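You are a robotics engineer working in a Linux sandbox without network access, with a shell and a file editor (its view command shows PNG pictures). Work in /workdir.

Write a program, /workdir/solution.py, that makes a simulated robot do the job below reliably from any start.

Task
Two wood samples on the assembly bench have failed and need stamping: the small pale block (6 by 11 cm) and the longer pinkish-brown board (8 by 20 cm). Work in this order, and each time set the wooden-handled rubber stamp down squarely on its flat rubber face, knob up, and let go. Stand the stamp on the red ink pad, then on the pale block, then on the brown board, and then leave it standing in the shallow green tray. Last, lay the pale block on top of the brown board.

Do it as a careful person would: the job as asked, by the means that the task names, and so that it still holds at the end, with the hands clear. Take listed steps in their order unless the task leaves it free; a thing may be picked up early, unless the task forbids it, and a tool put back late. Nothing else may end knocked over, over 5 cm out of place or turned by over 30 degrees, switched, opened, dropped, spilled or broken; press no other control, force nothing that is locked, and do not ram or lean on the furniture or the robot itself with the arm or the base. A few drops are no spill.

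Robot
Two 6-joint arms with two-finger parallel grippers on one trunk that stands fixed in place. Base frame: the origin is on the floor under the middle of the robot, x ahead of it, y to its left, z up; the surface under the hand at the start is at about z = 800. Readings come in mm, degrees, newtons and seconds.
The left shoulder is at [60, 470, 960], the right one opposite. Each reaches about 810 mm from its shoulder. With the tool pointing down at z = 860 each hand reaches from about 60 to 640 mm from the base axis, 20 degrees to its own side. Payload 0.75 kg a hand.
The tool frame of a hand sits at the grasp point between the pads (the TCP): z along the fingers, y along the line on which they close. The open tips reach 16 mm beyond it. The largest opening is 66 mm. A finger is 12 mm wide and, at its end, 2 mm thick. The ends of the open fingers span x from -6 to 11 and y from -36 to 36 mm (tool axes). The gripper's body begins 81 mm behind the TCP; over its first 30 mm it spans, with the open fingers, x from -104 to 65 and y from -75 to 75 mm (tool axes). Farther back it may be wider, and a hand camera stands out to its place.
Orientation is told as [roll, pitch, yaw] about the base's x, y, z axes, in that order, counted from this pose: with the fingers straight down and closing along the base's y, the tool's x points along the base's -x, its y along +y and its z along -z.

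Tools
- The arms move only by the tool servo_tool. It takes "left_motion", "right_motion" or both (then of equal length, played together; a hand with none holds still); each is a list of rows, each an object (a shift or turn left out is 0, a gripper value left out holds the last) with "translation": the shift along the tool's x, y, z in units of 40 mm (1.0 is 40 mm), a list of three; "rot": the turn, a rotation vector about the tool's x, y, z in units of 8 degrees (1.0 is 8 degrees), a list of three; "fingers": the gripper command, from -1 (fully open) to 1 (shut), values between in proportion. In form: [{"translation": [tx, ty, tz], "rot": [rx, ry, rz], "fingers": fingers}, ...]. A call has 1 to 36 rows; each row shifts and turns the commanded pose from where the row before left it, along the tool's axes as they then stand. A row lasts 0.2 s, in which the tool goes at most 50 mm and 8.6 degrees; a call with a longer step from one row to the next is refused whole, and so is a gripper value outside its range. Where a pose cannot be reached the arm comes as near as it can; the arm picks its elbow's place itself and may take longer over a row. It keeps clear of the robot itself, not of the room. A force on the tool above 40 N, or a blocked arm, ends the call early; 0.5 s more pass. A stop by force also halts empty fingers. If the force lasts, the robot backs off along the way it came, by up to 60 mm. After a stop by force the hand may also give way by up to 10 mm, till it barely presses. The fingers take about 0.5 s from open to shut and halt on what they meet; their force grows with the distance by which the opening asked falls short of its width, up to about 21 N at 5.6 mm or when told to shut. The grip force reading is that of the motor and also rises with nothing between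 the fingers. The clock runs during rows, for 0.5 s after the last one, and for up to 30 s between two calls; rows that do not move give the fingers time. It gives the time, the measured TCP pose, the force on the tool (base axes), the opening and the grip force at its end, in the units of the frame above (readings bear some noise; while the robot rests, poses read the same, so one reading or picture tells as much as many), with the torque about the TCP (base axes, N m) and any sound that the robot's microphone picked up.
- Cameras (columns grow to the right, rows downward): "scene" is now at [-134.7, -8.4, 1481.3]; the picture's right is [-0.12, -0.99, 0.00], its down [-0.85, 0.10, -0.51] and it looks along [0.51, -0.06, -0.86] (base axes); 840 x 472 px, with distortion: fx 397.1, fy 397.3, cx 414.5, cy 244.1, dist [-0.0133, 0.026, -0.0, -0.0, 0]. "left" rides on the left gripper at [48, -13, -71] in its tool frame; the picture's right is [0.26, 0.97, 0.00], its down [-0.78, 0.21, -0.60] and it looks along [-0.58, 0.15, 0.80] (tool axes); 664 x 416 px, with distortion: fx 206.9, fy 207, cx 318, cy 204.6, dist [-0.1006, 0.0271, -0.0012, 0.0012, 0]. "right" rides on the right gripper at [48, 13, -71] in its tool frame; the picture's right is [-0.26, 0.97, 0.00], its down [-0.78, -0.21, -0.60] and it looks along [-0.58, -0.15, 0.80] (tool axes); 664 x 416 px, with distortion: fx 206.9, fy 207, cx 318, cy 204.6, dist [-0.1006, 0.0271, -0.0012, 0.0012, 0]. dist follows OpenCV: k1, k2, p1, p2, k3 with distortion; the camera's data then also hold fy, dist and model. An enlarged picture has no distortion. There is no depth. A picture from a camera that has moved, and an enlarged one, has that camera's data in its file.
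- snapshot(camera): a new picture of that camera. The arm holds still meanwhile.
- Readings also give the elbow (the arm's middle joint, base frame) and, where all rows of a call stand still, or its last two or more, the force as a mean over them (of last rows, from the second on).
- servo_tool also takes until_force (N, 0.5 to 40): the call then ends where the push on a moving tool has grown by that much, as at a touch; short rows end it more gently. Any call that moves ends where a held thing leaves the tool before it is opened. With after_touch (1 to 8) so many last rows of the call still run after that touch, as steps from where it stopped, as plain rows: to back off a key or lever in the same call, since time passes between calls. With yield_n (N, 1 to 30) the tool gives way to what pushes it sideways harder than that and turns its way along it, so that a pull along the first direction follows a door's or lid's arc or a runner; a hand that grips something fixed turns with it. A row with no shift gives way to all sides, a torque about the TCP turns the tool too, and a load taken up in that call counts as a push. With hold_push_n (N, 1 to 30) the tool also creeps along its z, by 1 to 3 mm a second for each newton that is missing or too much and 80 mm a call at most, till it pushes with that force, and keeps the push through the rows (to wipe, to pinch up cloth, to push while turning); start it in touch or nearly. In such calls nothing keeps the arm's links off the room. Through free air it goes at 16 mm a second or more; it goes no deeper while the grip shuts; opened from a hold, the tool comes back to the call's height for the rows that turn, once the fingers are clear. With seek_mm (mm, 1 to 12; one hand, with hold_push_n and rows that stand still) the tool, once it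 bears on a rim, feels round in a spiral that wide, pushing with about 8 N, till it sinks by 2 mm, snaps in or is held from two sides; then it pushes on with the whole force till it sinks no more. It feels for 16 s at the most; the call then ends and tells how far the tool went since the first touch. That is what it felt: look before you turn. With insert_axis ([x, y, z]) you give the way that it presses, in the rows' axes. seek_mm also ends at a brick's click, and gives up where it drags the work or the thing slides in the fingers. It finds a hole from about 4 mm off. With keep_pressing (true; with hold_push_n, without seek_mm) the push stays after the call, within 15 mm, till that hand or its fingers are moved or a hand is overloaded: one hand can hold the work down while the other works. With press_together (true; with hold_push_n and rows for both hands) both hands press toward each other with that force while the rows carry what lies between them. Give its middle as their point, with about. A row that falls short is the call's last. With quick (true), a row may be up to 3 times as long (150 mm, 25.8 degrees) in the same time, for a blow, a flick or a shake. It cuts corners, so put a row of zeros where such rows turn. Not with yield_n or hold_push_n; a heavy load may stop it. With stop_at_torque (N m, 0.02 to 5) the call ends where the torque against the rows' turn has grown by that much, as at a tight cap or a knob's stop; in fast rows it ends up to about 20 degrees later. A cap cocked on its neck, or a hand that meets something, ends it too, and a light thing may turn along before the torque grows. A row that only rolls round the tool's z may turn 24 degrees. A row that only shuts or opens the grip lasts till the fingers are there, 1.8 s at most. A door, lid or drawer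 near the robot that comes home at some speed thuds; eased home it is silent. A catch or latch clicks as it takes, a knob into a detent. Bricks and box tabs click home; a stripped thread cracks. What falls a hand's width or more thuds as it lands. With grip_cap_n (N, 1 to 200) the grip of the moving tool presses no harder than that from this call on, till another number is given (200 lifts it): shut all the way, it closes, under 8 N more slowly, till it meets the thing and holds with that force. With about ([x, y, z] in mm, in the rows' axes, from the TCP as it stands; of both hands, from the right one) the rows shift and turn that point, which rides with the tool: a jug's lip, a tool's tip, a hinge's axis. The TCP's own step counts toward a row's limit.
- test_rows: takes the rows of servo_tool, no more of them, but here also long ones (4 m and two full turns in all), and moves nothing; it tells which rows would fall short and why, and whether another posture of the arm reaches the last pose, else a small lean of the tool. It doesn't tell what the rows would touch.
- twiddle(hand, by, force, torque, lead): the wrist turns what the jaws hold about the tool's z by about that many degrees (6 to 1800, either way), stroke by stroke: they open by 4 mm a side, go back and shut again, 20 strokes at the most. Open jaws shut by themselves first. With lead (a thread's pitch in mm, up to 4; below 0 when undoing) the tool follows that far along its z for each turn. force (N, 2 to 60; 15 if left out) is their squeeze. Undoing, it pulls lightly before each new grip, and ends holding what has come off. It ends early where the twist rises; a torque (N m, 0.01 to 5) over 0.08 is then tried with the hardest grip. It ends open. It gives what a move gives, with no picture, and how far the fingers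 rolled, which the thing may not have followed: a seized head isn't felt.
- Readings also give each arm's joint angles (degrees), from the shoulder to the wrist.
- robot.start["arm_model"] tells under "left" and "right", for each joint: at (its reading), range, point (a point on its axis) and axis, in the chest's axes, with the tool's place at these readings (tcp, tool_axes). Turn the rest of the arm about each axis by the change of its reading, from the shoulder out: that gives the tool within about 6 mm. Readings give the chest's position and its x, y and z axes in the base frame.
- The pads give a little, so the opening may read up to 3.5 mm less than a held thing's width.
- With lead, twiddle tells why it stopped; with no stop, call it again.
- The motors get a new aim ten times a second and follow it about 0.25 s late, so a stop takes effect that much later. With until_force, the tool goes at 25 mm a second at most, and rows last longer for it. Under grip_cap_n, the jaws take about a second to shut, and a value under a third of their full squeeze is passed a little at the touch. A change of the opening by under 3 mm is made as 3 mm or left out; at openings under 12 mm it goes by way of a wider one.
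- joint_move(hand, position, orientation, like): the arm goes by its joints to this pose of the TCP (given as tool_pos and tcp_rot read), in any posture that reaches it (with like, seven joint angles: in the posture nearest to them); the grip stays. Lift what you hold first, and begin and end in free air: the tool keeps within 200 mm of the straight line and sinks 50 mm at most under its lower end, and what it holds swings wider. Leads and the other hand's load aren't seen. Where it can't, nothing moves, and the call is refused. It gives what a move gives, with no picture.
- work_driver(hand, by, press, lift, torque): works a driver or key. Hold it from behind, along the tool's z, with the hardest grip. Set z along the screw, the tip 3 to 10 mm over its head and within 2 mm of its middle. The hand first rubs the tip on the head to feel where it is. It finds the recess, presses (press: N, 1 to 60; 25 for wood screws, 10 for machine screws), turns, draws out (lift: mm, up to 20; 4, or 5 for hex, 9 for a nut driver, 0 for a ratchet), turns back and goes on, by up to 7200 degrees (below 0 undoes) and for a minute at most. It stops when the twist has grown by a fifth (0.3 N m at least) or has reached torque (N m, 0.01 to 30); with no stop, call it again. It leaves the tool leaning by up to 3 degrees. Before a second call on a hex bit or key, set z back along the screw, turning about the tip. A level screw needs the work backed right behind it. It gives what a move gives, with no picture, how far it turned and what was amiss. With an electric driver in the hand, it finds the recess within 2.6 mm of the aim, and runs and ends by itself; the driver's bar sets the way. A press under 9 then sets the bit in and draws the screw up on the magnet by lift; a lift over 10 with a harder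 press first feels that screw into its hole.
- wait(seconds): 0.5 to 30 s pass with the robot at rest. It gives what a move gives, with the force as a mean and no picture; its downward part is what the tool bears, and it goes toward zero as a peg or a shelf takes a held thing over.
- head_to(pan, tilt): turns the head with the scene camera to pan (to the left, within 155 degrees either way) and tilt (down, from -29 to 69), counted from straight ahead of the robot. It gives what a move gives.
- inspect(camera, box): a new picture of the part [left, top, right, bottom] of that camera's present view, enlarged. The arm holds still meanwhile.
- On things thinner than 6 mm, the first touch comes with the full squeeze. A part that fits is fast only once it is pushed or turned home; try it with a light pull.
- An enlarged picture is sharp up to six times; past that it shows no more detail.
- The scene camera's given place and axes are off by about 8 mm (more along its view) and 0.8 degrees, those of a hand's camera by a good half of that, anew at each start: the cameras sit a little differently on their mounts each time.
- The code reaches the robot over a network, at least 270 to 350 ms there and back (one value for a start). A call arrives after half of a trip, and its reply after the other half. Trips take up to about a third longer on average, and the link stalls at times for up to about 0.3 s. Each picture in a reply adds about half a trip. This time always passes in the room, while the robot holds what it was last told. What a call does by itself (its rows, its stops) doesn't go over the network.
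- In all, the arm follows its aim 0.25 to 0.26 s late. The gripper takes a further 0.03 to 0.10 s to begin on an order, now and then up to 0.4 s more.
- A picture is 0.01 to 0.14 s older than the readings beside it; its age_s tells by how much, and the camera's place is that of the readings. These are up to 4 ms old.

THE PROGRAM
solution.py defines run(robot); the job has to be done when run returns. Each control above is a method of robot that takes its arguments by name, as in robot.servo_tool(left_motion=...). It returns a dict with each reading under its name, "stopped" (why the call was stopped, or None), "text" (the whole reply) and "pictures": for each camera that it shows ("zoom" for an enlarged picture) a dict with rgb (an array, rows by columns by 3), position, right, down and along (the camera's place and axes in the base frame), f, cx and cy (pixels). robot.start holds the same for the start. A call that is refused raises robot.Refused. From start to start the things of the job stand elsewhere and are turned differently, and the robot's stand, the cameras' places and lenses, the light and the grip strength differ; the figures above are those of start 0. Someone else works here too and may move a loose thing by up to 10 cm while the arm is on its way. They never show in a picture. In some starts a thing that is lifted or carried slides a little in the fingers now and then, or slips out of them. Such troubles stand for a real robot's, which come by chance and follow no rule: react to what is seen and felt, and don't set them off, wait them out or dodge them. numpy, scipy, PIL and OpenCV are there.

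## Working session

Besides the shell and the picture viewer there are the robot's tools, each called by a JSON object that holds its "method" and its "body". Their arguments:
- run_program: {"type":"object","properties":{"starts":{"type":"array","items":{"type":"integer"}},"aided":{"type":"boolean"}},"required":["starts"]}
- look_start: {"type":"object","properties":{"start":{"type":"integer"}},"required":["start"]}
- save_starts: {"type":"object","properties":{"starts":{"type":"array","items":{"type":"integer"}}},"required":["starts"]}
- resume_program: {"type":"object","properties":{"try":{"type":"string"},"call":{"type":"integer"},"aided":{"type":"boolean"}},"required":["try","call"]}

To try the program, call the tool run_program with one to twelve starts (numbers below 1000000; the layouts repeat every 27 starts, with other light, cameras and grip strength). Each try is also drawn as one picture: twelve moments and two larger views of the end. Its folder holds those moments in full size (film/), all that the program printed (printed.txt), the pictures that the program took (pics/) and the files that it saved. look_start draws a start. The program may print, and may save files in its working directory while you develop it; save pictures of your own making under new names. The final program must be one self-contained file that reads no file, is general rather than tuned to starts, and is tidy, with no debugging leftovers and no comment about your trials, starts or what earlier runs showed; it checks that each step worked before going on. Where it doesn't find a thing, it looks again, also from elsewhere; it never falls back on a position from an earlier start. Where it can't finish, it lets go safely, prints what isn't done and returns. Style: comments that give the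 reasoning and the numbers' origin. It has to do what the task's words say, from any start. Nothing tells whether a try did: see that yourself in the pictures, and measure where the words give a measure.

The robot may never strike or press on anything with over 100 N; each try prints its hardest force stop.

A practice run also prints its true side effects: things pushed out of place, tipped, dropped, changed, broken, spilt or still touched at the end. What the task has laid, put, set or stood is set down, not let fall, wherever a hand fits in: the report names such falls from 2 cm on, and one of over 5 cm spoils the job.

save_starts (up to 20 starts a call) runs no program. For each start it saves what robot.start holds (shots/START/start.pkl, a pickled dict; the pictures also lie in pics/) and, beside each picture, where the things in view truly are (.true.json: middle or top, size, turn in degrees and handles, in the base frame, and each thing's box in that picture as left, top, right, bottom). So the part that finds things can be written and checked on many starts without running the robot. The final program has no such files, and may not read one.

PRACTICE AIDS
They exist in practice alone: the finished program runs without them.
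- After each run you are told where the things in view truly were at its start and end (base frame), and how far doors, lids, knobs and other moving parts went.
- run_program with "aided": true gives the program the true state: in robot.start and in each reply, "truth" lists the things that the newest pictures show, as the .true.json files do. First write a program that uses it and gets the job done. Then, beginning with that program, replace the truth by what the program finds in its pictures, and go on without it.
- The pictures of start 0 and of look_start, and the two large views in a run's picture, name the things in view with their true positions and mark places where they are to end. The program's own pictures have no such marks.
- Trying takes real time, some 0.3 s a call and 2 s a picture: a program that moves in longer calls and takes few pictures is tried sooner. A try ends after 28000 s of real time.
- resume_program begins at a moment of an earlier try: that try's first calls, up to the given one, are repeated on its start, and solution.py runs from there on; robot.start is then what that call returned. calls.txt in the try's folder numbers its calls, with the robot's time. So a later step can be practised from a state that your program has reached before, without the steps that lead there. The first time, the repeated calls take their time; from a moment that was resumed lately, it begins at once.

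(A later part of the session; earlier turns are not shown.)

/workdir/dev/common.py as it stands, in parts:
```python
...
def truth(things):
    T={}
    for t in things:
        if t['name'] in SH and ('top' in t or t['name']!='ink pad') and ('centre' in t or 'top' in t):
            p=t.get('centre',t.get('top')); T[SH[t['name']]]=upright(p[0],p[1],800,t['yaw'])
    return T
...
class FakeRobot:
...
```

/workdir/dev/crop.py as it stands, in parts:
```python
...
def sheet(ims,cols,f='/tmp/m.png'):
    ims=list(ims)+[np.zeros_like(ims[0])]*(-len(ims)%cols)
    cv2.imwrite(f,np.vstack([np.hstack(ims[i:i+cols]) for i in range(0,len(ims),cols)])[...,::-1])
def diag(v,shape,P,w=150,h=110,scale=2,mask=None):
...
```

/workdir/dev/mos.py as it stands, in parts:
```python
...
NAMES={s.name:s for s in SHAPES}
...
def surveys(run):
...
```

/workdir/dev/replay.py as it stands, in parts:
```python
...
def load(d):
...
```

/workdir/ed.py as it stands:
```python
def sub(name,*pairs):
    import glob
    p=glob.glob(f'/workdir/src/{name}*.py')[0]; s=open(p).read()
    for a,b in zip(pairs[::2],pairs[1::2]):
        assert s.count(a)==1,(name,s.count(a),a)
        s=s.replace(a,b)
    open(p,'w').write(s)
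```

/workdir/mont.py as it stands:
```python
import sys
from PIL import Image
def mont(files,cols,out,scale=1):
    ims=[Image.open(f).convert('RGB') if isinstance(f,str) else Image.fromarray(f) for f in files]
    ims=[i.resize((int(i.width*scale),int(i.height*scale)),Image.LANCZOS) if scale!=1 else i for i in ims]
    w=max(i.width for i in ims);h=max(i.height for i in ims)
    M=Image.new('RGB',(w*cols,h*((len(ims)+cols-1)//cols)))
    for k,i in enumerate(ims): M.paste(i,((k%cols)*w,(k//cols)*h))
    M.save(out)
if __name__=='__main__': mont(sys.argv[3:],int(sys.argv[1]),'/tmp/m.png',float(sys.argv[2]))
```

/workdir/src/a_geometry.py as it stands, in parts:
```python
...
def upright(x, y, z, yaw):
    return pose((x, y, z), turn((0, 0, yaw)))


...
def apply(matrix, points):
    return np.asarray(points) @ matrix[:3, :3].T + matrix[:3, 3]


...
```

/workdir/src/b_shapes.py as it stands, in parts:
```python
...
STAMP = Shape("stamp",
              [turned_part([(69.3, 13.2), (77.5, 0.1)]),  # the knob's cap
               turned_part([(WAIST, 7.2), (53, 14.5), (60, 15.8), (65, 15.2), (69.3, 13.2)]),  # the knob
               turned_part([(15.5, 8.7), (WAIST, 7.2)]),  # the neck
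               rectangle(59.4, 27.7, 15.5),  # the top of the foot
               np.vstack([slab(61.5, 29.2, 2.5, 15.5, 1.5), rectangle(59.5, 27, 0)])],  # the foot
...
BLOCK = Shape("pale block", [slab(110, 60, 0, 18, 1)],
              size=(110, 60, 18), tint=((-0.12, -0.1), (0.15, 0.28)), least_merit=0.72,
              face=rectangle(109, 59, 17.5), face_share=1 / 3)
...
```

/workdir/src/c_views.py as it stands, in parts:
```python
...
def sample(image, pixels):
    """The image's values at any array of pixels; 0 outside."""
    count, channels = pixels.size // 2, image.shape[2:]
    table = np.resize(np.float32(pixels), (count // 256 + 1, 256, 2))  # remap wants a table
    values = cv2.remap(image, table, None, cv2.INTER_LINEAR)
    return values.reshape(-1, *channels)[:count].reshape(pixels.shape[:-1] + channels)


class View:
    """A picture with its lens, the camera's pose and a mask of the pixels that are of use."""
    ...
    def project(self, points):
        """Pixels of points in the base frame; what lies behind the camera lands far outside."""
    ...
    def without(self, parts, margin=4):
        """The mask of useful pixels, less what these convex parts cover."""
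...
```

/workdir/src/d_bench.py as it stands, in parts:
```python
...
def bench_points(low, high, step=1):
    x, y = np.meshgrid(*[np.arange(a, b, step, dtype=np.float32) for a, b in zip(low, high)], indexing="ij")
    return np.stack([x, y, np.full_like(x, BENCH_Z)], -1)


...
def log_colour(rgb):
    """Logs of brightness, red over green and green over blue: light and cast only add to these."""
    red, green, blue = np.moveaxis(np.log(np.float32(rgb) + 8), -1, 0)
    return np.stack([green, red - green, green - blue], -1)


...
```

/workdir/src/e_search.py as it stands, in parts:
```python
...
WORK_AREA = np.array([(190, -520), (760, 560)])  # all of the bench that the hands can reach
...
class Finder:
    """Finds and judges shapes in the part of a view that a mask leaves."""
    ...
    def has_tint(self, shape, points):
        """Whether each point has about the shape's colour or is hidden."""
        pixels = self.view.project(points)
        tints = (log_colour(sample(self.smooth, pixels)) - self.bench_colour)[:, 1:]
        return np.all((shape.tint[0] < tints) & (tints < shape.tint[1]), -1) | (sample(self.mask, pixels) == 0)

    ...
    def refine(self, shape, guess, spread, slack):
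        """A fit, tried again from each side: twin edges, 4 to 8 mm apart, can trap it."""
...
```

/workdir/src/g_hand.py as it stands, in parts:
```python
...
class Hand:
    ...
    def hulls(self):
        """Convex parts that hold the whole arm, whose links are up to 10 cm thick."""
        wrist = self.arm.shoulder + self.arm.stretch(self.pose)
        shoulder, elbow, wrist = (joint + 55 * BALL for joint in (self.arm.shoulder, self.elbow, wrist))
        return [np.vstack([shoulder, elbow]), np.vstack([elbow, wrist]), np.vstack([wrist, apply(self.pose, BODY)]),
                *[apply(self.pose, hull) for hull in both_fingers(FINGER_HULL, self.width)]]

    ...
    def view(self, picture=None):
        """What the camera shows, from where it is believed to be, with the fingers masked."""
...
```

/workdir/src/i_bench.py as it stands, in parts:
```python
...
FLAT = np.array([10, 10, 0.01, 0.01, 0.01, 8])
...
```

```bash
cd /workdir; cat dev/common.py dev/mos.py dev/crop.py dev/devtail.py dev/stats.sh; ls dev shots | head -100
```

```text
import glob,pickle,time,sys,json,os
sys.path.insert(0,'/workdir')
from mont import mont
for f in sorted(glob.glob('/workdir/src/*.py')): exec(compile(open(f).read(),f,'exec'))
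np.set_printoptions(precision=2,suppress=True,linewidth=160)
def draw(view,items,scale=1,im=None):
    im=cv2.resize(view.rgb,None,fx=scale,fy=scale,interpolation=cv2.INTER_CUBIC) if im is None else im
    for shape,P in items:
        pts,_=outline(shape,apply(inverse(P),view.eye),160)
        for u in view.project(apply(P,pts)): cv2.circle(im,tuple(np.int32((u+.5)*scale)),1,(0,60,255),-1)
    return im
def toolpose(r,h): return pose(r[h+'_tool_pos'],Rotation.from_euler('xyz',r[h+'_tcp_rot'],degrees=True).as_matrix()@DOWN)
SH={'rubber stamp':STAMP,'ink pad':PAD,'ash test piece':BLOCK,'walnut sample board':BOARD,'kit tray':TRAY}
def truth(things):
    T={}
    for t in things:
        if t['name'] in SH and ('top' in t or t['name']!='ink pad') and ('centre' in t or 'top' in t):
            p=t.get('centre',t.get('top')); T[SH[t['name']]]=upright(p[0],p[1],800,t['yaw'])
    return T
def layout(s): return truth([t for k in (s%27,s%27+27) for f in glob.glob(f'/workdir/shots/{k}/pics/*.true.json') for t in json.load(open(f))['things']])
def log(*a): print(*a)
class FakeRobot:
    def __init__(s,start): s.start=start
def show(P): return "(%.1f %.1f %.1f yaw %.1f tilt %.1f)" % (*P[:3, 3], yaw_of(P), tilt_of(P))
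def dump(*a): pass
# mosaics of the surveys of a run, with the logged corrections and poses
import re
exec(open('/workdir/dev/crop.py').read())
NAMES={s.name:s for s in SHAPES}
def pic(f):
    return dict(json.load(open(f[:-3]+'json')),rgb=cv2.imread(f)[...,::-1].copy())
def surveys(run):
    txt=open(f'/workdir/runs/{run}/log.txt').read()
    corr=np.array(re.search(r'level \d \[([^\]]*)\]',txt).group(1).split(),float)
    found=[]; cur={}
    for l in txt.splitlines():
        m=re.match(r'survey (.*) \((\S+) (\S+) (\S+) yaw (\S+) tilt (\S+)\)',l)
        if m:
            cur[NAMES[m.group(1)]]=upright(*map(float,m.groups()[1:5]))
            if m.group(1)=='green tray' and len(cur)==5: found.append(cur); cur={}
    F=sorted([f for f in glob.glob(f'/workdir/runs/{run}/pics/*.png')],key=lambda f:int(os.path.basename(f).split('_')[0]))
    views=[]; i=0
    while i<len(F):
        if len(F[i:i+6])==6 and all('zoom' in f for f in F[i:i+6]) and not (i+6<len(F) and 'zoom' in F[i+6] and json.load(open(F[i][:-3]+'json'))['cy']!=json.load(open(F[i+2][:-3]+'json'))['cy']):
            b=Bench(None); b.correction=corr; it=iter(F[i:i+6]); b.enlarged=lambda m:pic(next(it))
            views.append(b.overview()); i+=6
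        else: i+=1
    return list(zip(views,found[1:]))
def ms(name):
    p,T=pickle.load(open(f'/tmp/ms/{name}.pkl','rb')); return View(p),{NAMES[k]:P for k,P in T.items()}
if __name__=='__main__' and sys.argv[0].endswith('mos.py'):
    os.makedirs('/tmp/ms',exist_ok=True)
    for run in sys.argv[1:]:
        for n,(v,T) in enumerate(surveys(run)):
            pickle.dump((dict(rgb=v.rgb,position=v.eye,right=v.pose[:3,0],down=v.pose[:3,1],along=v.pose[:3,2],f=v.focal[0],cx=v.centre[0],cy=v.centre[1]),{s.name:P for s,P in T.items()}),open(f'/tmp/ms/{run[-3:]}_{n}.pkl','wb'))
def hviews(s):
    for d in pickle.load(open(f'/tmp/hv/{s}.pkl','rb')):
        P=d['pose']; v=View(dict(rgb=d['rgb'],position=P[:3,3],right=P[:3,0],down=P[:3,1],along=P[:3,2],f=d['focal'][0],fy=d['focal'][1],cx=d['centre'][0],cy=d['centre'][1],dist=d['dist'])); v.clear=d['clear']
        yield d['kind'],NAMES[d['shape']],v,{NAMES[k]:P for k,P in d['things'].items()}
def cut(v,P,h=130):
    c=np.int32(v.project(P[:3,3]+P[:3,2]*40))-h
    return View(dict(rgb=v.rgb[c[1]:c[1]+2*h,c[0]:c[0]+2*h],position=v.eye,right=v.pose[:3,0],down=v.pose[:3,1],along=v.pose[:3,2],f=1500.,cx=v.centre[0]-c[0],cy=v.centre[1]-c[1]))
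exec(open('/workdir/dev/common.py').read())
def mview(s,n):
    D=pickle.load(open(f'/tmp/ds/{s}.pkl','rb'))[n]; P=D['pose']
    v=View(dict(rgb=cv2.imread(f'/tmp/ds/{s}_{n:02d}.png')[...,::-1],position=P[:3,3],right=P[:3,0],down=P[:3,1],along=P[:3,2],f=1500.,cx=1230,cy=460))
    return v,{sh:upright(*D['things'][sh.name][:4]) for sh in SHAPES}
def crop(v,P,items=(),w=220,h=160,scale=1.5):
    c=np.int32(v.project(P[:3,3]+(0,0,15))); im=draw(v,items,scale); im=np.pad(im,((400,400),(400,400),(0,0)))
    return im[int((c[1]-h)*scale)+400:int((c[1]-h)*scale)+400+int(2*h*scale),int((c[0]-w)*scale)+400:int((c[0]-w)*scale)+400+int(2*w*scale)]
def sheet(ims,cols,f='/tmp/m.png'):
    ims=list(ims)+[np.zeros_like(ims[0])]*(-len(ims)%cols)
    cv2.imwrite(f,np.vstack([np.hstack(ims[i:i+cols]) for i in range(0,len(ims),cols)])[...,::-1])
def diag(v,shape,P,w=150,h=110,scale=2,mask=None):
    pts,dirs=outline(shape,apply(inverse(P),v.eye),200); pts=apply(P,pts); px=v.project(pts); n=v.normals(pts,dirs@P[:3,:3].T)
    off,st=v.edges_near(px,n,3); ra=v.runs_across(px+off[:,None]*n,n)
    c=np.int32(v.project(P[:3,3]+(0,0,shape.corners[:,2].max()/2))); im=np.pad(v.rgb,((300,300),(300,300),(0,0)))[c[1]-h+300:c[1]+h+300,c[0]-w+300:c[0]+w+300]
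    im=cv2.resize(im,None,fx=scale,fy=scale,interpolation=cv2.INTER_CUBIC)
    for u,o,s,r,k in zip(px,off,st,ra,n):
        col=(255,255,0) if s<=EDGE_STRENGTH else (255,0,0) if abs(o)>=1.5 else (255,0,255) if not r else (0,80,255)
        a=np.int32((u-c+(w,h)+.5)*scale); cv2.circle(im,tuple(a),1 if col[0]==0 else 2,col,-1)
    return im

import json, time
np.set_printoptions(precision=1, suppress=True, linewidth=200)
LOG = open("log.txt", "w")
def log(*a): print(*a, file=LOG, flush=True)
def show(P):
    return "(%.1f %.1f %.1f yaw %.1f tilt %.1f)" % (*P[:3, 3], yaw_of(P), tilt_of(P))
DUMPS = [0]
def dump(view, things):
    k = {664: 1.5, 2460: 0.8}.get(view.rgb.shape[1], 996 / view.rgb.shape[1])
    im = cv2.resize(view.rgb, None, fx=k, fy=k, interpolation=cv2.INTER_CUBIC)
    m = cv2.resize(view.clear, im.shape[1::-1], interpolation=cv2.INTER_NEAREST)
    cv2.drawContours(im, cv2.findContours(m, cv2.RETR_LIST, cv2.CHAIN_APPROX_NONE)[0], -1, (0, 255, 0), 1)
    for shape, P in things.items():
        pts, _ = outline(shape, apply(inverse(P), view.eye), 100)
        for u in view.project(apply(P, pts)):
            if np.all(np.abs(u) < 3000): cv2.circle(im, tuple(np.int32((u + .5) * k)), 1, (0, 60, 255), -1)
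    DUMPS[0] += 1
    cv2.putText(im, str(DUMPS[0]), (10, 40), 0, 1.2, (255, 255, 0), 2)
    cv2.imwrite("d%02d.jpg" % DUMPS[0], im[..., ::-1], [cv2.IMWRITE_JPEG_QUALITY, 75]); log("  dump", DUMPS[0])
class Logged:
    def __init__(self, robot):
        self.robot, self.start = robot, robot.start
        self.Refused = getattr(robot, "Refused", Exception)
        self.file = None if type(robot).__name__ == "Replay" else open("replies.txt", "w")
        self.save("start", robot.start)
    def save(self, name, r):
        r = dict(r, pictures={c: dict(p, rgb=None) for c, p in r.get("pictures", {}).items()}, text=r["text"][:200] if r.get("stopped") else "")
        if self.file: print(json.dumps((name, r), default=lambda a: np.asarray(a).tolist()), file=self.file, flush=True)
    def __getattr__(self, name):
        def call(**k):
            r = getattr(self.robot, name)(**k); self.save(name, r)
            for side in ("left", "right"):
                if side + "_motion" in k and norm(np.array(r[side + "_ft_force"])) > 25: log("   FORCE", r[side + "_ft_force"])
            return r
        return call
ATTEMPTS = 6
# stats.sh dir...: least merits in a log
for d in "$@"; do echo -n "${d: -3}: "; for t in stamp pale brown ink green; do grep "^survey $t" $d/log.txt | tail -n +2 | awk '{m=$(NF-1)*sqrt($NF); if(NR==1||m<lo)lo=m} END{printf "%.2f ",lo}'; done; echo -n "chk"; grep -E 'check' $d/log.txt | awk '{printf " %d/%d",$(NF-1)*100,$NF*100}'; grep -E ' (sight|held)' $d/log.txt | awk '/sight stamp/{m=$(NF-1); if(!a||m<a)a=m} /held stamp/{m=$(NF-2); if(!b||m<b)b=m} /sight pale/{m=$(NF-1); if(!c||m<c)c=m} /held pale/{m=$(NF-2); if(!e||m<e)e=m} END{print " stamp",a,b,"block",c,e}'; done
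dev:
c1.py
cal.py
chance.py
chance1.py
collect.py
common.py
crop.py
devtail.py
e1.py
e2.py
exp_j.py
f1.py
f2.py
g1.py
hook_topple.py
looks.py
mkds.py
mos.py
old_solution.py
p1.py
p2.py
pl.py
pl2.py
replay.py
s1.py
src_v1
srch.py
stats.sh
t1.py
t2.py
t3.py
t4.py
v0.py
vis.py

shots:
0
1
10
11
12
13
14
15
16
17
18
19
2
20
21
22
23
24
25
26
27
28
29
3
30
31
32
33
34
35
36
37
38
39
4
5
6
7
8
9
```

```bash
cd /workdir; cat > /tmp/o1.py <<'EOF'
exec(open('/workdir/dev/mos.py').read())
import sys
S=surveys('017_start2008')
print(len(S))
v,T=S[0]
P=upright(377.4,310.4,800,177.1)
f=Finder(v,v.clear)
px=v.project(apply(P,BLOCK.swatch))
print(sample(f.smooth,px)[::3]); print((log_colour(sample(f.smooth,px))-f.bench_colour)[::3], f.bench_colour, np.exp(f.bench_colour))
print(f.refine(BLOCK,P,FLAT,4)[1:])
pixels = v.project(bench_points(*WORK_AREA, 5)); c=sample(f.smooth,pixels)[sample(v.clear,pixels)>0]
print((c>=250).mean(0))
sheet([diag(v,BLOCK,P)],1)
EOF
python3 /tmp/o1.py; ls /tmp/ms /tmp/hv /tmp/ds 2>/dev/null | head -30; ls runs | wc -l; du -sh runs; df -h /workdir | tail -1
```

```text
6
[[255 255 206]
 [255 255 220]
 [254 254 211]
 [255 255 215]
 [255 255 217]
 [255 255 226]
 [255 255 225]
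 [254 255 231]
 [255 255 204]]
[[ 0.22 -0.17 -0.01]
 [ 0.22 -0.17 -0.07]
 [ 0.21 -0.17 -0.03]
 [ 0.22 -0.17 -0.05]
 [ 0.22 -0.17 -0.06]
 [ 0.22 -0.17 -0.1 ]
 [ 0.22 -0.17 -0.09]
 [ 0.22 -0.17 -0.12]
 [ 0.22 -0.17  0.  ]] [5.36 0.17 0.21] [212.     1.19   1.24]
(np.float64(0.39166666666666666), np.float64(1.0))
[0.36 0.1  0.  ]
/tmp/ds:
100.pkl
100_00.png
100_01.png
100_02.png
100_03.png
100_04.png
100_05.png
100_06.png
100_07.png
100_08.png
100_09.png
100_10.png
100_11.png
100_12.png
100_13.png
100_14.png
101.pkl
101_00.png
101_01.png
101_02.png
101_03.png
101_04.png
101_05.png
101_06.png
101_07.png
101_08.png
102.pkl
102_00.png
102_01.png
66
2.7G	runs
/dev/vda        252G  5.3G   76G   7% /
```

```bash
cd /workdir; bash dev/stats.sh runs/017_*; for s in 2001 2003 2010; do echo == $s; grep -E 'TROUBLE|survey pale|sight pale|check pale|^plan' runs/017_start$s/log.txt | cut -c1-150; done
```

```text
106: 0.90 0.95 0.95 0.97 0.93 chk 96/71 99/59 94/59 96/19 99/44 99/40 93/80 93/63 99/30 97/27 stamp 0.91 0.87 block 0.94 0.92
121: 0.89 0.91 0.86 0.96 0.84 chk 95/55 96/60 95/32 86/12 97/45 99/39 92/48 90/38 98/27 98/25 stamp 0.88 0.91 block 0.90 0.88
001: 0.88 0.85 0.94 0.97 0.80 chk 97/61 97/63 93/25 95/18 99/56 99/53 92/57 88/45 100/38 96/35 stamp 0.87 0.91 block 0.34 0.89
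002: 0.88 0.98 0.87 0.97 0.95 chk 97/75 98/62 98/60 99/56 93/42 99/38 94/73 93/61 99/37 99/34 stamp 0.87 0.88 block 0.94 0.88
003: 0.90 0.80 0.87 0.96 0.94 chk 95/35 92/10 95/64 96/70 99/45 100/43 94/78 92/64 98/37 97/36 stamp 0.86 0.82 block -0.06 0.87
004: 0.88 0.97 0.90 0.97 0.93 chk 97/74 97/59 96/53 97/40 99/53 99/50 94/82 93/67 98/36 99/33 stamp 0.83 0.87 block 0.97 0.89
005: 0.94 0.95 0.83 0.94 0.86 chk 97/75 98/70 88/70 96/53 94/47 93/45 89/61 88/48 93/23 94/20 stamp 0.91 0.84 block 0.98 0.96
006: 0.92 0.96 0.82 0.97 0.84 chk 97/53 94/36 98/78 98/80 88/45 90/45 91/65 91/56 82/34 84/32 stamp 0.81 0.84 block 0.98 0.88
007: 0.85 0.94 0.95 0.97 0.94 chk 97/73 97/56 96/41 95/26 99/56 98/54 92/72 95/63 98/44 99/45 stamp 0.82 0.85 block 0.99 0.95
008: 0.73 0.44 0.99 0.00 0.95 chk 91/75 97/70 stamp 0.46 0.85 block  
009: 0.77 0.94 0.95 0.97 0.92 chk 97/78 97/60 97/65 97/67 99/56 100/51 94/62 93/40 100/37 100/36 stamp 0.80 0.80 block 0.98 0.93
010: 0.91 0.65 0.95 0.96 0.93 chk 98/53 95/37 96/64 98/71 99/30 98/26 95/83 94/66 99/65 98/49 stamp 0.84 0.77 block 0.09 0.82
== 2001
survey pale block (277.8 217.1 793.1 yaw 80.1 tilt 1.0) 0.97 0.97
survey pale block (280.8 214.3 800.0 yaw 80.1 tilt 0.0) 0.98 0.97
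plan stamp ink pad left 2.5 (423.0 170.2 864.0 yaw 89.1 tilt 145.0) (650.6 191.8 878.0 yaw 157.7 tilt 145.0)
survey pale block (280.8 214.2 800.0 yaw 80.0 tilt 0.0) 0.97 1.00
plan stamp pale block left 3.5 (652.8 190.8 878.0 yaw 172.4 tilt 145.0) (281.0 214.2 882.0 yaw 170.0 tilt 145.0)
  check pale block [ 0.2 -0.1 -0.  -0.  -0.   0. ] 0.93 0.25
  check pale block [ 0.1 -0.1 -0.  -0.  -0.   0. ] 0.95 0.18
survey pale block (281.0 214.2 800.0 yaw 80.1 tilt 0.0) 0.93 1.00
plan stamp brown board left 0.5 (286.1 213.1 881.6 yaw 170.2 tilt 165.0) (376.3 36.0 893.6 yaw 92.9 tilt 165.0)
survey pale block (281.0 214.1 800.0 yaw 80.0 tilt 0.0) 0.98 1.00
plan stamp green tray right 0.7 (378.1 36.5 893.9 yaw -132.2 tilt 155.0) (497.0 -135.5 867.9 yaw -141.9 tilt 155.0)
survey pale block (281.0 214.2 800.0 yaw 80.1 tilt 0.0) 0.98 1.00
plan pale block brown board left 2.2 (280.8 212.8 820.7 yaw 80.1 tilt 170.0) (377.7 38.0 850.7 yaw -177.1 tilt 170.0)
  sight pale block [ 0.2  0.1 -0.2 -0.5  0.2 -0.2] 0.98 1.00
  sight pale block [-6.2  6.3 -1.6  0.4 -0.1 -0.3] 0.34 0.76
survey pale block (327.6 184.6 799.9 yaw 79.7 tilt 0.5) 0.97 0.76
TROUBLE the pale block isn't where it was
survey pale block (327.4 184.4 800.0 yaw 80.0 tilt 0.0) 0.99 1.00
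plan pale block brown board left 2.1 (327.2 183.1 820.7 yaw 80.0 tilt 170.0) (377.7 38.0 850.7 yaw -177.1 tilt 170.0)
  sight pale block [-0.1 -1.  -0.9 -0.1 -0.  -0.2] 0.97 1.00
  sight pale block [ 0.2  1.1  0.6 -0.6  0.2 -0.1] 1.00 0.93
survey pale block (379.7 37.8 830.0 yaw -177.2 tilt 0.0) 0.99 1.00
== 2003
survey pale block (292.1 181.3 787.6 yaw 164.9 tilt 1.5) 0.98 0.91
survey pale block (294.2 180.7 800.0 yaw 164.5 tilt 0.0) 0.98 0.92
plan stamp ink pad left 4.2 (423.6 55.5 865.8 yaw 72.3 tilt 130.0) (584.5 61.8 879.8 yaw 171.3 tilt 130.0)
survey pale block (294.2 180.6 800.0 yaw 164.6 tilt 0.0) 0.98 1.00
plan stamp pale block left 3.6 (590.1 61.4 878.0 yaw 143.1 tilt 137.0) (294.8 180.6 882.0 yaw -0.4 tilt 137.0)
  check pale block [ 0.1  0.1  0.  -0.  -0.  -0. ] 0.95 0.64
  check pale block [-0.1  0.   0.  -0.  -0.  -0. ] 0.96 0.70
survey pale block (294.1 180.7 800.0 yaw 164.6 tilt 0.0) 0.97 1.00
plan stamp brown board left 0.5 (297.0 177.6 881.9 yaw 164.1 tilt 155.0) (303.1 -49.6 893.9 yaw 108.3 tilt 155.0)
survey pale block (294.1 180.7 800.0 yaw 164.6 tilt 0.0) 0.98 1.00
plan stamp green tray right 0.4 (303.2 -45.0 893.6 yaw -85.7 tilt 165.0) (493.7 -186.6 867.6 yaw -176.2 tilt 165.0)
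survey pale block (294.0 180.7 800.0 yaw 164.6 tilt 0.0) 0.98 1.00
plan pale block brown board left 2.9 (294.3 180.6 821.8 yaw -15.4 tilt 160.0) (302.8 -48.3 851.8 yaw 108.3 tilt 160.0)
  sight pale block [-3.   3.   0.3  0.   0.2 -1.2] -0.06 1.00
survey pale block (319.9 217.3 800.0 yaw 160.1 tilt 0.3) 0.99 0.65
TROUBLE the pale block isn't where it was
survey pale block (342.9 251.3 800.0 yaw 158.7 tilt 0.0) 0.97 0.93
plan pale block brown board left 3.3 (333.0 255.1 820.7 yaw 158.7 tilt 170.0) (299.5 -38.5 850.7 yaw 108.3 tilt 170.0)
  sight pale block [ 0.3  0.  -0.3  0.2  0.5  0.1] 0.99 1.00
  sight pale block [-0.2 -0.1  0.2 -0.1 -0.1 -0.1] 0.98 0.97
survey pale block (302.7 -48.6 830.0 yaw 108.1 tilt 0.0) 0.98 1.00
== 2010
survey pale block (313.7 203.8 793.7 yaw 52.4 tilt 0.9) 0.97 1.00
survey pale block (309.6 203.3 800.0 yaw 52.6 tilt 0.0) 0.98 1.00
plan stamp ink pad left 5.5 (382.6 -17.0 864.0 yaw 76.1 tilt 137.0) (608.5 39.2 878.0 yaw 143.8 tilt 137.0)
survey pale block (309.6 203.3 800.0 yaw 52.6 tilt 0.0) 0.97 1.00
plan stamp pale block left 5.7 (609.1 36.6 878.0 yaw 144.2 tilt 137.0) (310.1 203.2 882.0 yaw -7.4 tilt 137.0)
  check pale block [ 0.2  0.2  0.   0.  -0.   0. ] 0.96 0.64
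  check pale block [ 0.2  0.1  0.   0.  -0.  -0.1] 0.98 0.71
survey pale block (309.9 203.3 800.0 yaw 52.5 tilt 0.0) 0.96 1.00
plan stamp brown board left 4.7 (311.6 204.3 882.0 yaw 7.8 tilt 137.0) (352.0 -150.1 894.0 yaw 119.8 tilt 137.0)
survey pale block (309.8 203.2 800.0 yaw 52.6 tilt 0.0) 0.98 1.00
plan stamp green tray right 0.3 (354.7 -151.1 893.6 yaw -149.7 tilt 165.0) (473.6 -285.3 867.6 yaw -133.9 tilt 165.0)
survey pale block (309.9 203.2 800.0 yaw 52.6 tilt 0.0) 0.98 1.00
plan pale block None left 0.8 (308.0 200.8 819.0 yaw 52.6 tilt 180.0) (328.5 87.4 819.0 yaw 60.0 tilt 180.0)
  sight pale block [ 0.1 -0.1 -0.6 -0.   0.2 -0. ] 1.00 1.00
  sight pale block [12.3  9.9  0.1  0.2 -0.3 -7.4] 0.09 0.83
survey pale block (305.9 129.0 799.8 yaw 57.4 tilt 0.4) 0.82 0.63
TROUBLE the pale block isn't where it was
survey pale block (306.4 129.4 800.0 yaw 57.6 tilt 0.0) 0.98 1.00
plan pale block brown board right 6.0 (299.0 117.6 822.4 yaw -122.4 tilt 150.0) (365.7 -154.2 852.4 yaw -15.2 tilt 150.0)
  sight pale block [ 0.4  0.  -0.  -0.2  0.2 -0.3] 0.98 1.00
  sight pale block [-0.1 -0.1 -0.1  0.1 -0.2 -0.1] 0.92 1.00
survey pale block (351.3 -146.3 830.0 yaw 164.6 tilt 0.0) 0.98 1.00
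```

```bash
cd /workdir; cat > /tmp/o2.py <<'EOF'
exec(open('/workdir/dev/mos.py').read())
rows=[]
for d in sorted(glob.glob('/workdir/shots/*')):
    s=pickle.load(open(d+'/start.pkl','rb'))
    r=[int(os.path.basename(d))]
    for c in ('scene','left','right'):
        v=View(s['pictures'][c]); px=v.project(bench_points(*WORK_AREA,5)); col=sample(v.rgb,px)[sample(v.clear,px)>0]
        r+= [np.median(col[:,1]), (col.max(1)>=252).mean()*100]
    rows.append(r)
rows=np.array(rows); np.set_printoptions(precision=0)
print(rows[np.argsort(rows[:,1])])
print(sorted(os.listdir('/workdir/runs/017_start2008/pics'))[:12])
EOF
python3 /tmp/o2.py
```

```text
[[ 12. 128.   0. 152.   0. 148.   0.]
 [  5. 136.   0. 103.   0. 112.   0.]
 [ 13. 137.   0. 113.   0. 115.   0.]
 [ 28. 138.   0. 118.   0. 116.   0.]
 [ 26. 139.   0. 118.   0. 129.   0.]
 [ 32. 140.   0. 125.   0. 116.   0.]
 [ 10. 140.   0. 139.   0. 119.   0.]
 [ 23. 140.   0. 126.   0. 104.   0.]
 [ 20. 140.   0. 126.   0. 105.   0.]
 [ 24. 141.   0. 124.   0. 130.   0.]
 [  0. 143.   0. 107.   0. 119.   0.]
 [ 22. 143.   0. 113.   0. 130.   0.]
 [ 17. 145.   0. 116.   0.  91.   0.]
 [ 31. 147.   0. 136.   0. 123.   0.]
 [ 15. 147.   0. 131.   0. 119.   0.]
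 [ 36. 147.   0. 118.   0. 117.   0.]
 [ 39. 149.   0.  96.   0. 109.   0.]
 [  3. 150.   0. 103.   0. 109.   0.]
 [ 18. 150.   0. 154.   0. 117.   0.]
 [ 21. 150.   0. 131.   0. 107.   0.]
 [ 34. 151.   0. 140.   0. 131.   0.]
 [  9. 151.   0. 130.   0. 121.   0.]
 [  8. 153.   0. 171.   0. 135.   0.]
 [ 33. 153.   0. 103.   0. 134.   0.]
 [  2. 155.   0. 100.   0. 100.   0.]
 [ 29. 159.   0. 127.   0. 130.   0.]
 [ 35. 159.   0. 159.   0. 141.   0.]
 [  6. 160.   0. 132.   0. 115.   0.]
 [ 25. 162.   0. 113.   0. 115.   0.]
 [  1. 164.   0. 121.   0. 119.   0.]
 [ 16. 170.   0. 129.   0. 140.   0.]
 [ 11. 172.   0. 163.   0. 156.   0.]
 [ 14. 175.   0. 140.   0. 138.   0.]
 [  7. 177.   0. 147.   0. 124.   0.]
 [ 38. 178.   1. 171.   2. 142.   0.]
 [  4. 179.   0. 182.   0. 175.   0.]
 [ 30. 180.   0. 160.   0. 144.   0.]
 [ 19. 181.   0. 120.   0. 139.   0.]
 [ 27. 181.   1. 145.   0. 115.   0.]
 [ 37. 183.   0. 143.   0. 130.   0.]]
['000_left.json', '000_left.png', '000_right.json', '000_right.png', '000_scene.json', '000_scene.png', '006_left.json', '006_left.png', '007_right.json', '007_right.png', '008_zoom.json', '008_zoom.png']
```

{"method": "save_starts", "body": {"starts": [2008,3001,3002,3003,3004,3005,3006,3007,3008,3009,3010,3011,3012,3013,3014,3015,3016,3017,3018,3019]}}

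```text
shots/2008: start.pkl, pics/000_scene.true.json, pics/000_right.true.json, pics/000_left.true.json
shots/3001: start.pkl, pics/000_scene.true.json, pics/000_right.true.json, pics/000_left.true.json
shots/3002: start.pkl, pics/000_scene.true.json, pics/000_right.true.json, pics/000_left.true.json
shots/3003: start.pkl, pics/000_scene.true.json, pics/000_right.true.json, pics/000_left.true.json
shots/3004: start.pkl, pics/000_scene.true.json, pics/000_right.true.json, pics/000_left.true.json
shots/3005: start.pkl, pics/000_scene.true.json, pics/000_right.true.json, pics/000_left.true.json
shots/3006: start.pkl, pics/000_scene.true.json, pics/000_right.true.json, pics/000_left.true.json
shots/3007: start.pkl, pics/000_scene.true.json, pics/000_right.true.json, pics/000_left.true.json
shots/3008: start.pkl, pics/000_scene.true.json, pics/000_right.true.json, pics/000_left.true.json
shots/3009: start.pkl, pics/000_scene.true.json, pics/000_right.true.json, pics/000_left.true.json
shots/3010: start.pkl, pics/000_scene.true.json, pics/000_right.true.json, pics/000_left.true.json
shots/3011: start.pkl, pics/000_scene.true.json, pics/000_right.true.json, pics/000_left.true.json
shots/3012: start.pkl, pics/000_scene.true.json, pics/000_right.true.json, pics/000_left.true.json
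shots/3013: start.pkl, pics/000_scene.true.json, pics/000_right.true.json, pics/000_left.true.json
shots/3014: start.pkl, pics/000_scene.true.json, pics/000_right.true.json, pics/000_left.true.json
shots/3015: start.pkl, pics/000_scene.true.json, pics/000_right.true.json, pics/000_left.true.json
shots/3016: start.pkl, pics/000_scene.true.json, pics/000_right.true.json, pics/000_left.true.json
shots/3017: start.pkl, pics/000_scene.true.json, pics/000_right.true.json, pics/000_left.true.json
shots/3018: start.pkl, pics/000_scene.true.json, pics/000_right.true.json, pics/000_left.true.json
shots/3019: start.pkl, pics/000_scene.true.json, pics/000_right.true.json, pics/000_left.true.json
```

{"method": "save_starts", "body": {"starts": [3020,3021,3022,3023,3024,3025,3026,3027,3028,3029,3030,3031,3032,3033,3034,3035,3036,3037,3038,3039]}}

```text
shots/3020: start.pkl, pics/000_scene.true.json, pics/000_right.true.json, pics/000_left.true.json
shots/3021: start.pkl, pics/000_scene.true.json, pics/000_right.true.json, pics/000_left.true.json
shots/3022: start.pkl, pics/000_scene.true.json, pics/000_right.true.json, pics/000_left.true.json
shots/3023: start.pkl, pics/000_scene.true.json, pics/000_right.true.json, pics/000_left.true.json
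shots/3024: start.pkl, pics/000_scene.true.json, pics/000_right.true.json, pics/000_left.true.json
shots/3025: start.pkl, pics/000_scene.true.json, pics/000_right.true.json, pics/000_left.true.json
shots/3026: start.pkl, pics/000_scene.true.json, pics/000_right.true.json, pics/000_left.true.json
shots/3027: start.pkl, pics/000_scene.true.json, pics/000_right.true.json, pics/000_left.true.json
shots/3028: start.pkl, pics/000_scene.true.json, pics/000_right.true.json, pics/000_left.true.json
shots/3029: start.pkl, pics/000_scene.true.json, pics/000_right.true.json, pics/000_left.true.json
shots/3030: start.pkl, pics/000_scene.true.json, pics/000_right.true.json, pics/000_left.true.json
shots/3031: start.pkl, pics/000_scene.true.json, pics/000_right.true.json, pics/000_left.true.json
shots/3032: start.pkl, pics/000_scene.true.json, pics/000_right.true.json, pics/000_left.true.json
shots/3033: start.pkl, pics/000_scene.true.json, pics/000_right.true.json, pics/000_left.true.json
shots/3034: start.pkl, pics/000_scene.true.json, pics/000_right.true.json, pics/000_left.true.json
shots/3035: start.pkl, pics/000_scene.true.json, pics/000_right.true.json, pics/000_left.true.json
shots/3036: start.pkl, pics/000_scene.true.json, pics/000_right.true.json, pics/000_left.true.json
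shots/3037: start.pkl, pics/000_scene.true.json, pics/000_right.true.json, pics/000_left.true.json
shots/3038: start.pkl, pics/000_scene.true.json, pics/000_right.true.json, pics/000_left.true.json
shots/3039: start.pkl, pics/000_scene.true.json, pics/000_right.true.json, pics/000_left.true.json
```

{"method": "save_starts", "body": {"starts": [3040,3041,3042,3043,3044,3045,3046,3047,3048,3049,3050,3051,3052,3053,3054,3055,3056,3057,3058,3059]}}

```text
shots/3040: start.pkl, pics/000_scene.true.json, pics/000_right.true.json, pics/000_left.true.json
shots/3041: start.pkl, pics/000_scene.true.json, pics/000_right.true.json, pics/000_left.true.json
shots/3042: start.pkl, pics/000_scene.true.json, pics/000_right.true.json, pics/000_left.true.json
shots/3043: start.pkl, pics/000_scene.true.json, pics/000_right.true.json, pics/000_left.true.json
shots/3044: start.pkl, pics/000_scene.true.json, pics/000_right.true.json, pics/000_left.true.json
shots/3045: start.pkl, pics/000_scene.true.json, pics/000_right.true.json, pics/000_left.true.json
shots/3046: start.pkl, pics/000_scene.true.json, pics/000_right.true.json, pics/000_left.true.json
shots/3047: start.pkl, pics/000_scene.true.json, pics/000_right.true.json, pics/000_left.true.json
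shots/3048: start.pkl, pics/000_scene.true.json, pics/000_right.true.json, pics/000_left.true.json
shots/3049: start.pkl, pics/000_scene.true.json, pics/000_right.true.json, pics/000_left.true.json
shots/3050: start.pkl, pics/000_scene.true.json, pics/000_right.true.json, pics/000_left.true.json
shots/3051: start.pkl, pics/000_scene.true.json, pics/000_right.true.json, pics/000_left.true.json
shots/3052: start.pkl, pics/000_scene.true.json, pics/000_right.true.json, pics/000_left.true.json
shots/3053: start.pkl, pics/000_scene.true.json, pics/000_right.true.json, pics/000_left.true.json
shots/3054: start.pkl, pics/000_scene.true.json, pics/000_right.true.json, pics/000_left.true.json
shots/3055: start.pkl, pics/000_scene.true.json, pics/000_right.true.json, pics/000_left.true.json
shots/3056: start.pkl, pics/000_scene.true.json, pics/000_right.true.json, pics/000_left.true.json
shots/3057: start.pkl, pics/000_scene.true.json, pics/000_right.true.json, pics/000_left.true.json
shots/3058: start.pkl, pics/000_scene.true.json, pics/000_right.true.json, pics/000_left.true.json
shots/3059: start.pkl, pics/000_scene.true.json, pics/000_right.true.json, pics/000_left.true.json
```

{"method": "save_starts", "body": {"starts": [3060,3061,3062,3063,3064,3065,3066,3067,3068,3069,3070,3071,3072,3073,3074,3075,3076,3077,3078,3079]}}

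```text
shots/3060: start.pkl, pics/000_scene.true.json, pics/000_right.true.json, pics/000_left.true.json
shots/3061: start.pkl, pics/000_scene.true.json, pics/000_right.true.json, pics/000_left.true.json
shots/3062: start.pkl, pics/000_scene.true.json, pics/000_right.true.json, pics/000_left.true.json
shots/3063: start.pkl, pics/000_scene.true.json, pics/000_right.true.json, pics/000_left.true.json
shots/3064: start.pkl, pics/000_scene.true.json, pics/000_right.true.json, pics/000_left.true.json
shots/3065: start.pkl, pics/000_scene.true.json, pics/000_right.true.json, pics/000_left.true.json
shots/3066: start.pkl, pics/000_scene.true.json, pics/000_right.true.json, pics/000_left.true.json
shots/3067: start.pkl, pics/000_scene.true.json, pics/000_right.true.json, pics/000_left.true.json
shots/3068: start.pkl, pics/000_scene.true.json, pics/000_right.true.json, pics/000_left.true.json
shots/3069: start.pkl, pics/000_scene.true.json, pics/000_right.true.json, pics/000_left.true.json
shots/3070: start.pkl, pics/000_scene.true.json, pics/000_right.true.json, pics/000_left.true.json
shots/3071: start.pkl, pics/000_scene.true.json, pics/000_right.true.json, pics/000_left.true.json
shots/3072: start.pkl, pics/000_scene.true.json, pics/000_right.true.json, pics/000_left.true.json
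shots/3073: start.pkl, pics/000_scene.true.json, pics/000_right.true.json, pics/000_left.true.json
shots/3074: start.pkl, pics/000_scene.true.json, pics/000_right.true.json, pics/000_left.true.json
shots/3075: start.pkl, pics/000_scene.true.json, pics/000_right.true.json, pics/000_left.true.json
shots/3076: start.pkl, pics/000_scene.true.json, pics/000_right.true.json, pics/000_left.true.json
shots/3077: start.pkl, pics/000_scene.true.json, pics/000_right.true.json, pics/000_left.true.json
shots/3078: start.pkl, pics/000_scene.true.json, pics/000_right.true.json, pics/000_left.true.json
shots/3079: start.pkl, pics/000_scene.true.json, pics/000_right.true.json, pics/000_left.true.json
```

```bash
cd /workdir; cat >> /tmp/o2.py <<'EOF'
EOF
sed -i 's/^print(rows\[np.argsort(rows\[:,1\])\])/o=rows[np.argsort(rows[:,1])]; print(o[:6]); print(o[-14:]); print(rows[np.argsort(np.maximum(rows[:,3],rows[:,5]))][-8:]); print(rows[np.argsort(np.minimum(rows[:,3],rows[:,5]))][:5])/' /tmp/o2.py; python3 /tmp/o2.py
```

```text
[[3019.  113.    0.  136.    0.   99.    0.]
 [  12.  128.    0.  152.    0.  148.    0.]
 [3038.  131.    0.  107.    0.  119.    0.]
 [3054.  133.    0.  148.    1.  120.    0.]
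 [3033.  134.    0.  113.    0.  131.    0.]
 [3013.  136.    0.  122.    0.  110.    0.]]
[[  27.  181.    1.  145.    0.  115.    0.]
 [  37.  183.    0.  143.    0.  130.    0.]
 [3021.  185.    0.  136.    0.  156.    0.]
 [3023.  186.    0.  136.    0.  150.    0.]
 [3064.  188.    4.  142.    0.  150.    0.]
 [3059.  189.    0.  153.    0.  150.    0.]
 [3030.  190.    2.  164.    0.  144.    0.]
 [3037.  190.    0.  167.    0.  149.    0.]
 [3065.  193.    0.  128.    0.  154.    0.]
 [3052.  201.   16.  154.    0.  160.    2.]
 [3072.  201.    1.  127.    0.  135.    0.]
 [3027.  202.   15.  124.    0.  134.    0.]
 [3042.  204.   14.  147.    0.  133.    0.]
 [2008.  234.   57.  111.    0.  129.    0.]]
[[3056.  180.    0.  160.    0.  167.    0.]
 [3057.  158.    0.  168.    0.  117.    0.]
 [3074.  168.    0.  170.    0.  115.    0.]
 [  38.  178.    1.  171.    2.  142.    0.]
 [   8.  153.    0.  171.    0.  135.    0.]
 [3010.  176.    0.  145.    0.  174.    4.]
 [3015.  173.    0.  175.    0.  144.    0.]
 [   4.  179.    0.  182.    0.  175.    0.]]
[[  17.  145.    0.  116.    0.   91.    0.]
 [3067.  139.    0.  127.    0.   94.    0.]
 [  39.  149.    0.   96.    0.  109.    0.]
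 [3036.  148.    0.  108.    0.   96.    0.]
 [3044.  147.    0.  122.    0.   98.    0.]]
['000_left.json', '000_left.png', '000_right.json', '000_right.png', '000_scene.json', '000_scene.png', '006_left.json', '006_left.png', '007_right.json', '007_right.png', '008_zoom.json', '008_zoom.png']
```

```bash
cd /workdir; cat > /tmp/e.py <<'EOF'
from ed import sub
sub('e_', '''        # Colours are judged against the bench's, which rids them of light and cast.
        pixels = view.project(bench_points(*WORK_AREA, 5))
        colours = log_colour(sample(self.smooth, pixels)[sample(mask, pixels) > 0])
''', '''        # Colours are judged against the bench's, which rids them of light and cast.
        pixels = view.project(bench_points(*WORK_AREA, 5))
        colours = sample(self.smooth, pixels)[sample(mask, pixels) > 0]
        colours = log_colour(colours[colours.max(1) < CLIPPED])
''', '''        pixels = self.view.project(points)
        tints = (log_colour(sample(self.smooth, pixels)) - self.bench_colour)[:, 1:]
        return np.all((shape.tint[0] < tints) & (tints < shape.tint[1]), -1) | (sample(self.mask, pixels) == 0)
''', '''        pixels = self.view.project(points)
        colours = sample(self.smooth, pixels)
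        tints = (log_colour(colours) - self.bench_colour)[:, 1:]
        cut_off = 0.25 * (colours >= CLIPPED)  # an overexposed channel may truly be a quarter brighter
        agrees = (shape.tint[0] < tints + cut_off[:, :2]) & (tints - cut_off[:, 1:] < shape.tint[1])
        return agrees.all(1) | (sample(self.mask, pixels) == 0)
''', '''        coloured = self.has_tint(shape, apply(found.pose, shape.swatch)).mean()
        support = found.support * min(1, 0.4 + coloured)
''', '''        # Glare, shadow or an ink mark may spoil the tint on up to 40 % of what shows of the swatch.
        swatch = apply(found.pose, shape.swatch)
        shown = max(5, np.count_nonzero(sample(self.mask, self.view.project(swatch))))
        support = found.support * min(1, 1.4 - np.count_nonzero(~self.has_tint(shape, swatch)) / shown)
''', '''SURE = 0.8  # chance fits stay below this merit
''', '''SURE = 0.8  # chance fits stay below this merit
CLIPPED = 250  # of 255, less the grain
''')
print('ok')
EOF
python3 /tmp/e.py || PYTHONPATH=/workdir python3 /tmp/e.py
cat > /tmp/o3.py <<'EOF'
exec(open('/workdir/dev/mos.py').read())
R={}
for d in sorted(glob.glob('/workdir/shots/*')):
    n=int(os.path.basename(d)); s=pickle.load(open(d+'/start.pkl','rb'))
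    T=truth([t for f in glob.glob(d+'/pics/*.true.json') for t in json.load(open(f))['things']])
    v=View(s['pictures']['scene']); H=[Hand(FakeRobot(s),k) for k in ('left','right')]
    m=v.without([h for x in H for h in x.hulls()]); f=Finder(v,m)
    for sh,P in T.items():
        if sh is STAMP: continue
        px=v.project(apply(P,sh.swatch*(0.5,0.3,1))); ok=sample(m,px)>0
        if ok.mean()<0.9: continue
        c=sample(f.smooth,px)[ok]
        R.setdefault(sh.name,[]).append((n,*np.median(log_colour(c)-f.bench_colour,0),np.median(c.max(1)),f.has_tint(sh,apply(P,sh.swatch*(0.5,0.3,1))).mean()))
for k,r in R.items():
    r=np.array(r); print(k,len(r),NAMES[k].tint.tolist())
    for j in (2,3): o=r[np.argsort(r[:,j])]; print(o[[0,1,2,-3,-2,-1]])
    print('least agree',np.sort(r[:,5])[:4])
EOF
python3 /tmp/o3.py
```

```text
ok
ink pad 70 [[0.25, -0.6], [2.5, 0.5]]
[[3027.     -0.76    0.41   -0.09  158.      0.8 ]
 [3010.     -0.68    0.67   -0.1   199.      1.  ]
 [3042.     -0.77    0.67   -0.12  215.      1.  ]
 [3011.     -0.88    0.87   -0.08  182.      1.  ]
 [3043.     -0.88    0.88   -0.13  191.      1.  ]
 [3038.     -0.92    0.91   -0.09  167.      1.  ]]
[[3066.     -0.85    0.83   -0.14  164.      1.  ]
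 [3079.     -0.79    0.76   -0.13  184.      1.  ]
 [3043.     -0.88    0.88   -0.13  191.      1.  ]
 [  34.     -0.82    0.85   -0.05  183.      1.  ]
 [3072.     -0.72    0.68   -0.05  221.      1.  ]
 [3071.     -0.73    0.71   -0.03  213.      1.  ]]
least agree [0.8 1.  1.  1. ]
pale block 119 [[-0.12, -0.1], [0.15, 0.28]]
[[2008.      0.46   -0.2    -0.24  255.      1.  ]
 [3027.      0.2    -0.08    0.04  254.      1.  ]
 [3052.      0.18   -0.08   -0.03  255.      1.  ]
 [3047.      0.09    0.01    0.04  235.      1.  ]
 [  27.     -0.17    0.05    0.08  185.      0.8 ]
 [3079.     -0.25    0.08    0.16  159.      0.76]]
[[2008.      0.46   -0.2    -0.24  255.      1.  ]
 [3029.      0.17   -0.03   -0.03  237.      1.  ]
 [3071.      0.14   -0.01   -0.03  244.      1.  ]
 [   9.      0.16   -0.01    0.07  228.      1.  ]
 [  27.     -0.17    0.05    0.08  185.      0.8 ]
 [3079.     -0.25    0.08    0.16  159.      0.76]]
least agree [0.76 0.8  1.   1.  ]
brown board 119 [[0.0, -0.06], [0.35, 0.28]]
[[2008.      0.39   -0.13   -0.02  255.      1.  ]
 [3052.     -0.01    0.05    0.02  239.      1.  ]
 [3042.     -0.04    0.06    0.03  242.      1.  ]
 [3001.     -0.17    0.12    0.1   172.      1.  ]
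 [3017.     -0.16    0.12    0.1   180.      1.  ]
 [3048.     -0.23    0.13    0.1   172.      1.  ]]
[[2008.      0.39   -0.13   -0.02  255.      1.  ]
 [3052.     -0.01    0.05    0.02  239.      1.  ]
 [3027.     -0.04    0.07    0.02  231.      1.  ]
 [3048.     -0.23    0.13    0.1   172.      1.  ]
 [3017.     -0.16    0.12    0.1   180.      1.  ]
 [3001.     -0.17    0.12    0.1   172.      1.  ]]
least agree [1. 1. 1. 1.]
green tray 59 [[-1.5, -0.2], [-0.15, 0.8]]
[[  39.     -0.18   -0.6     0.28  133.      1.  ]
 [3028.     -0.12   -0.59    0.31  135.      1.  ]
 [3078.     -0.13   -0.54    0.25  149.      1.  ]
 [3012.     -0.11   -0.27    0.08  163.      1.  ]
 [3052.      0.09   -0.27    0.06  225.      1.  ]
 [3072.     -0.02   -0.22    0.08  210.      1.  ]]
[[3052.      0.09   -0.27    0.06  225.      1.  ]
 [3054.      0.01   -0.31    0.07  147.      1.  ]
 [   7.      0.04   -0.31    0.07  188.      1.  ]
 [  39.     -0.18   -0.6     0.28  133.      1.  ]
 [3017.     -0.18   -0.53    0.3   142.      1.  ]
 [3028.     -0.12   -0.59    0.31  135.      1.  ]]
least agree [1. 1. 1. 1.]
```

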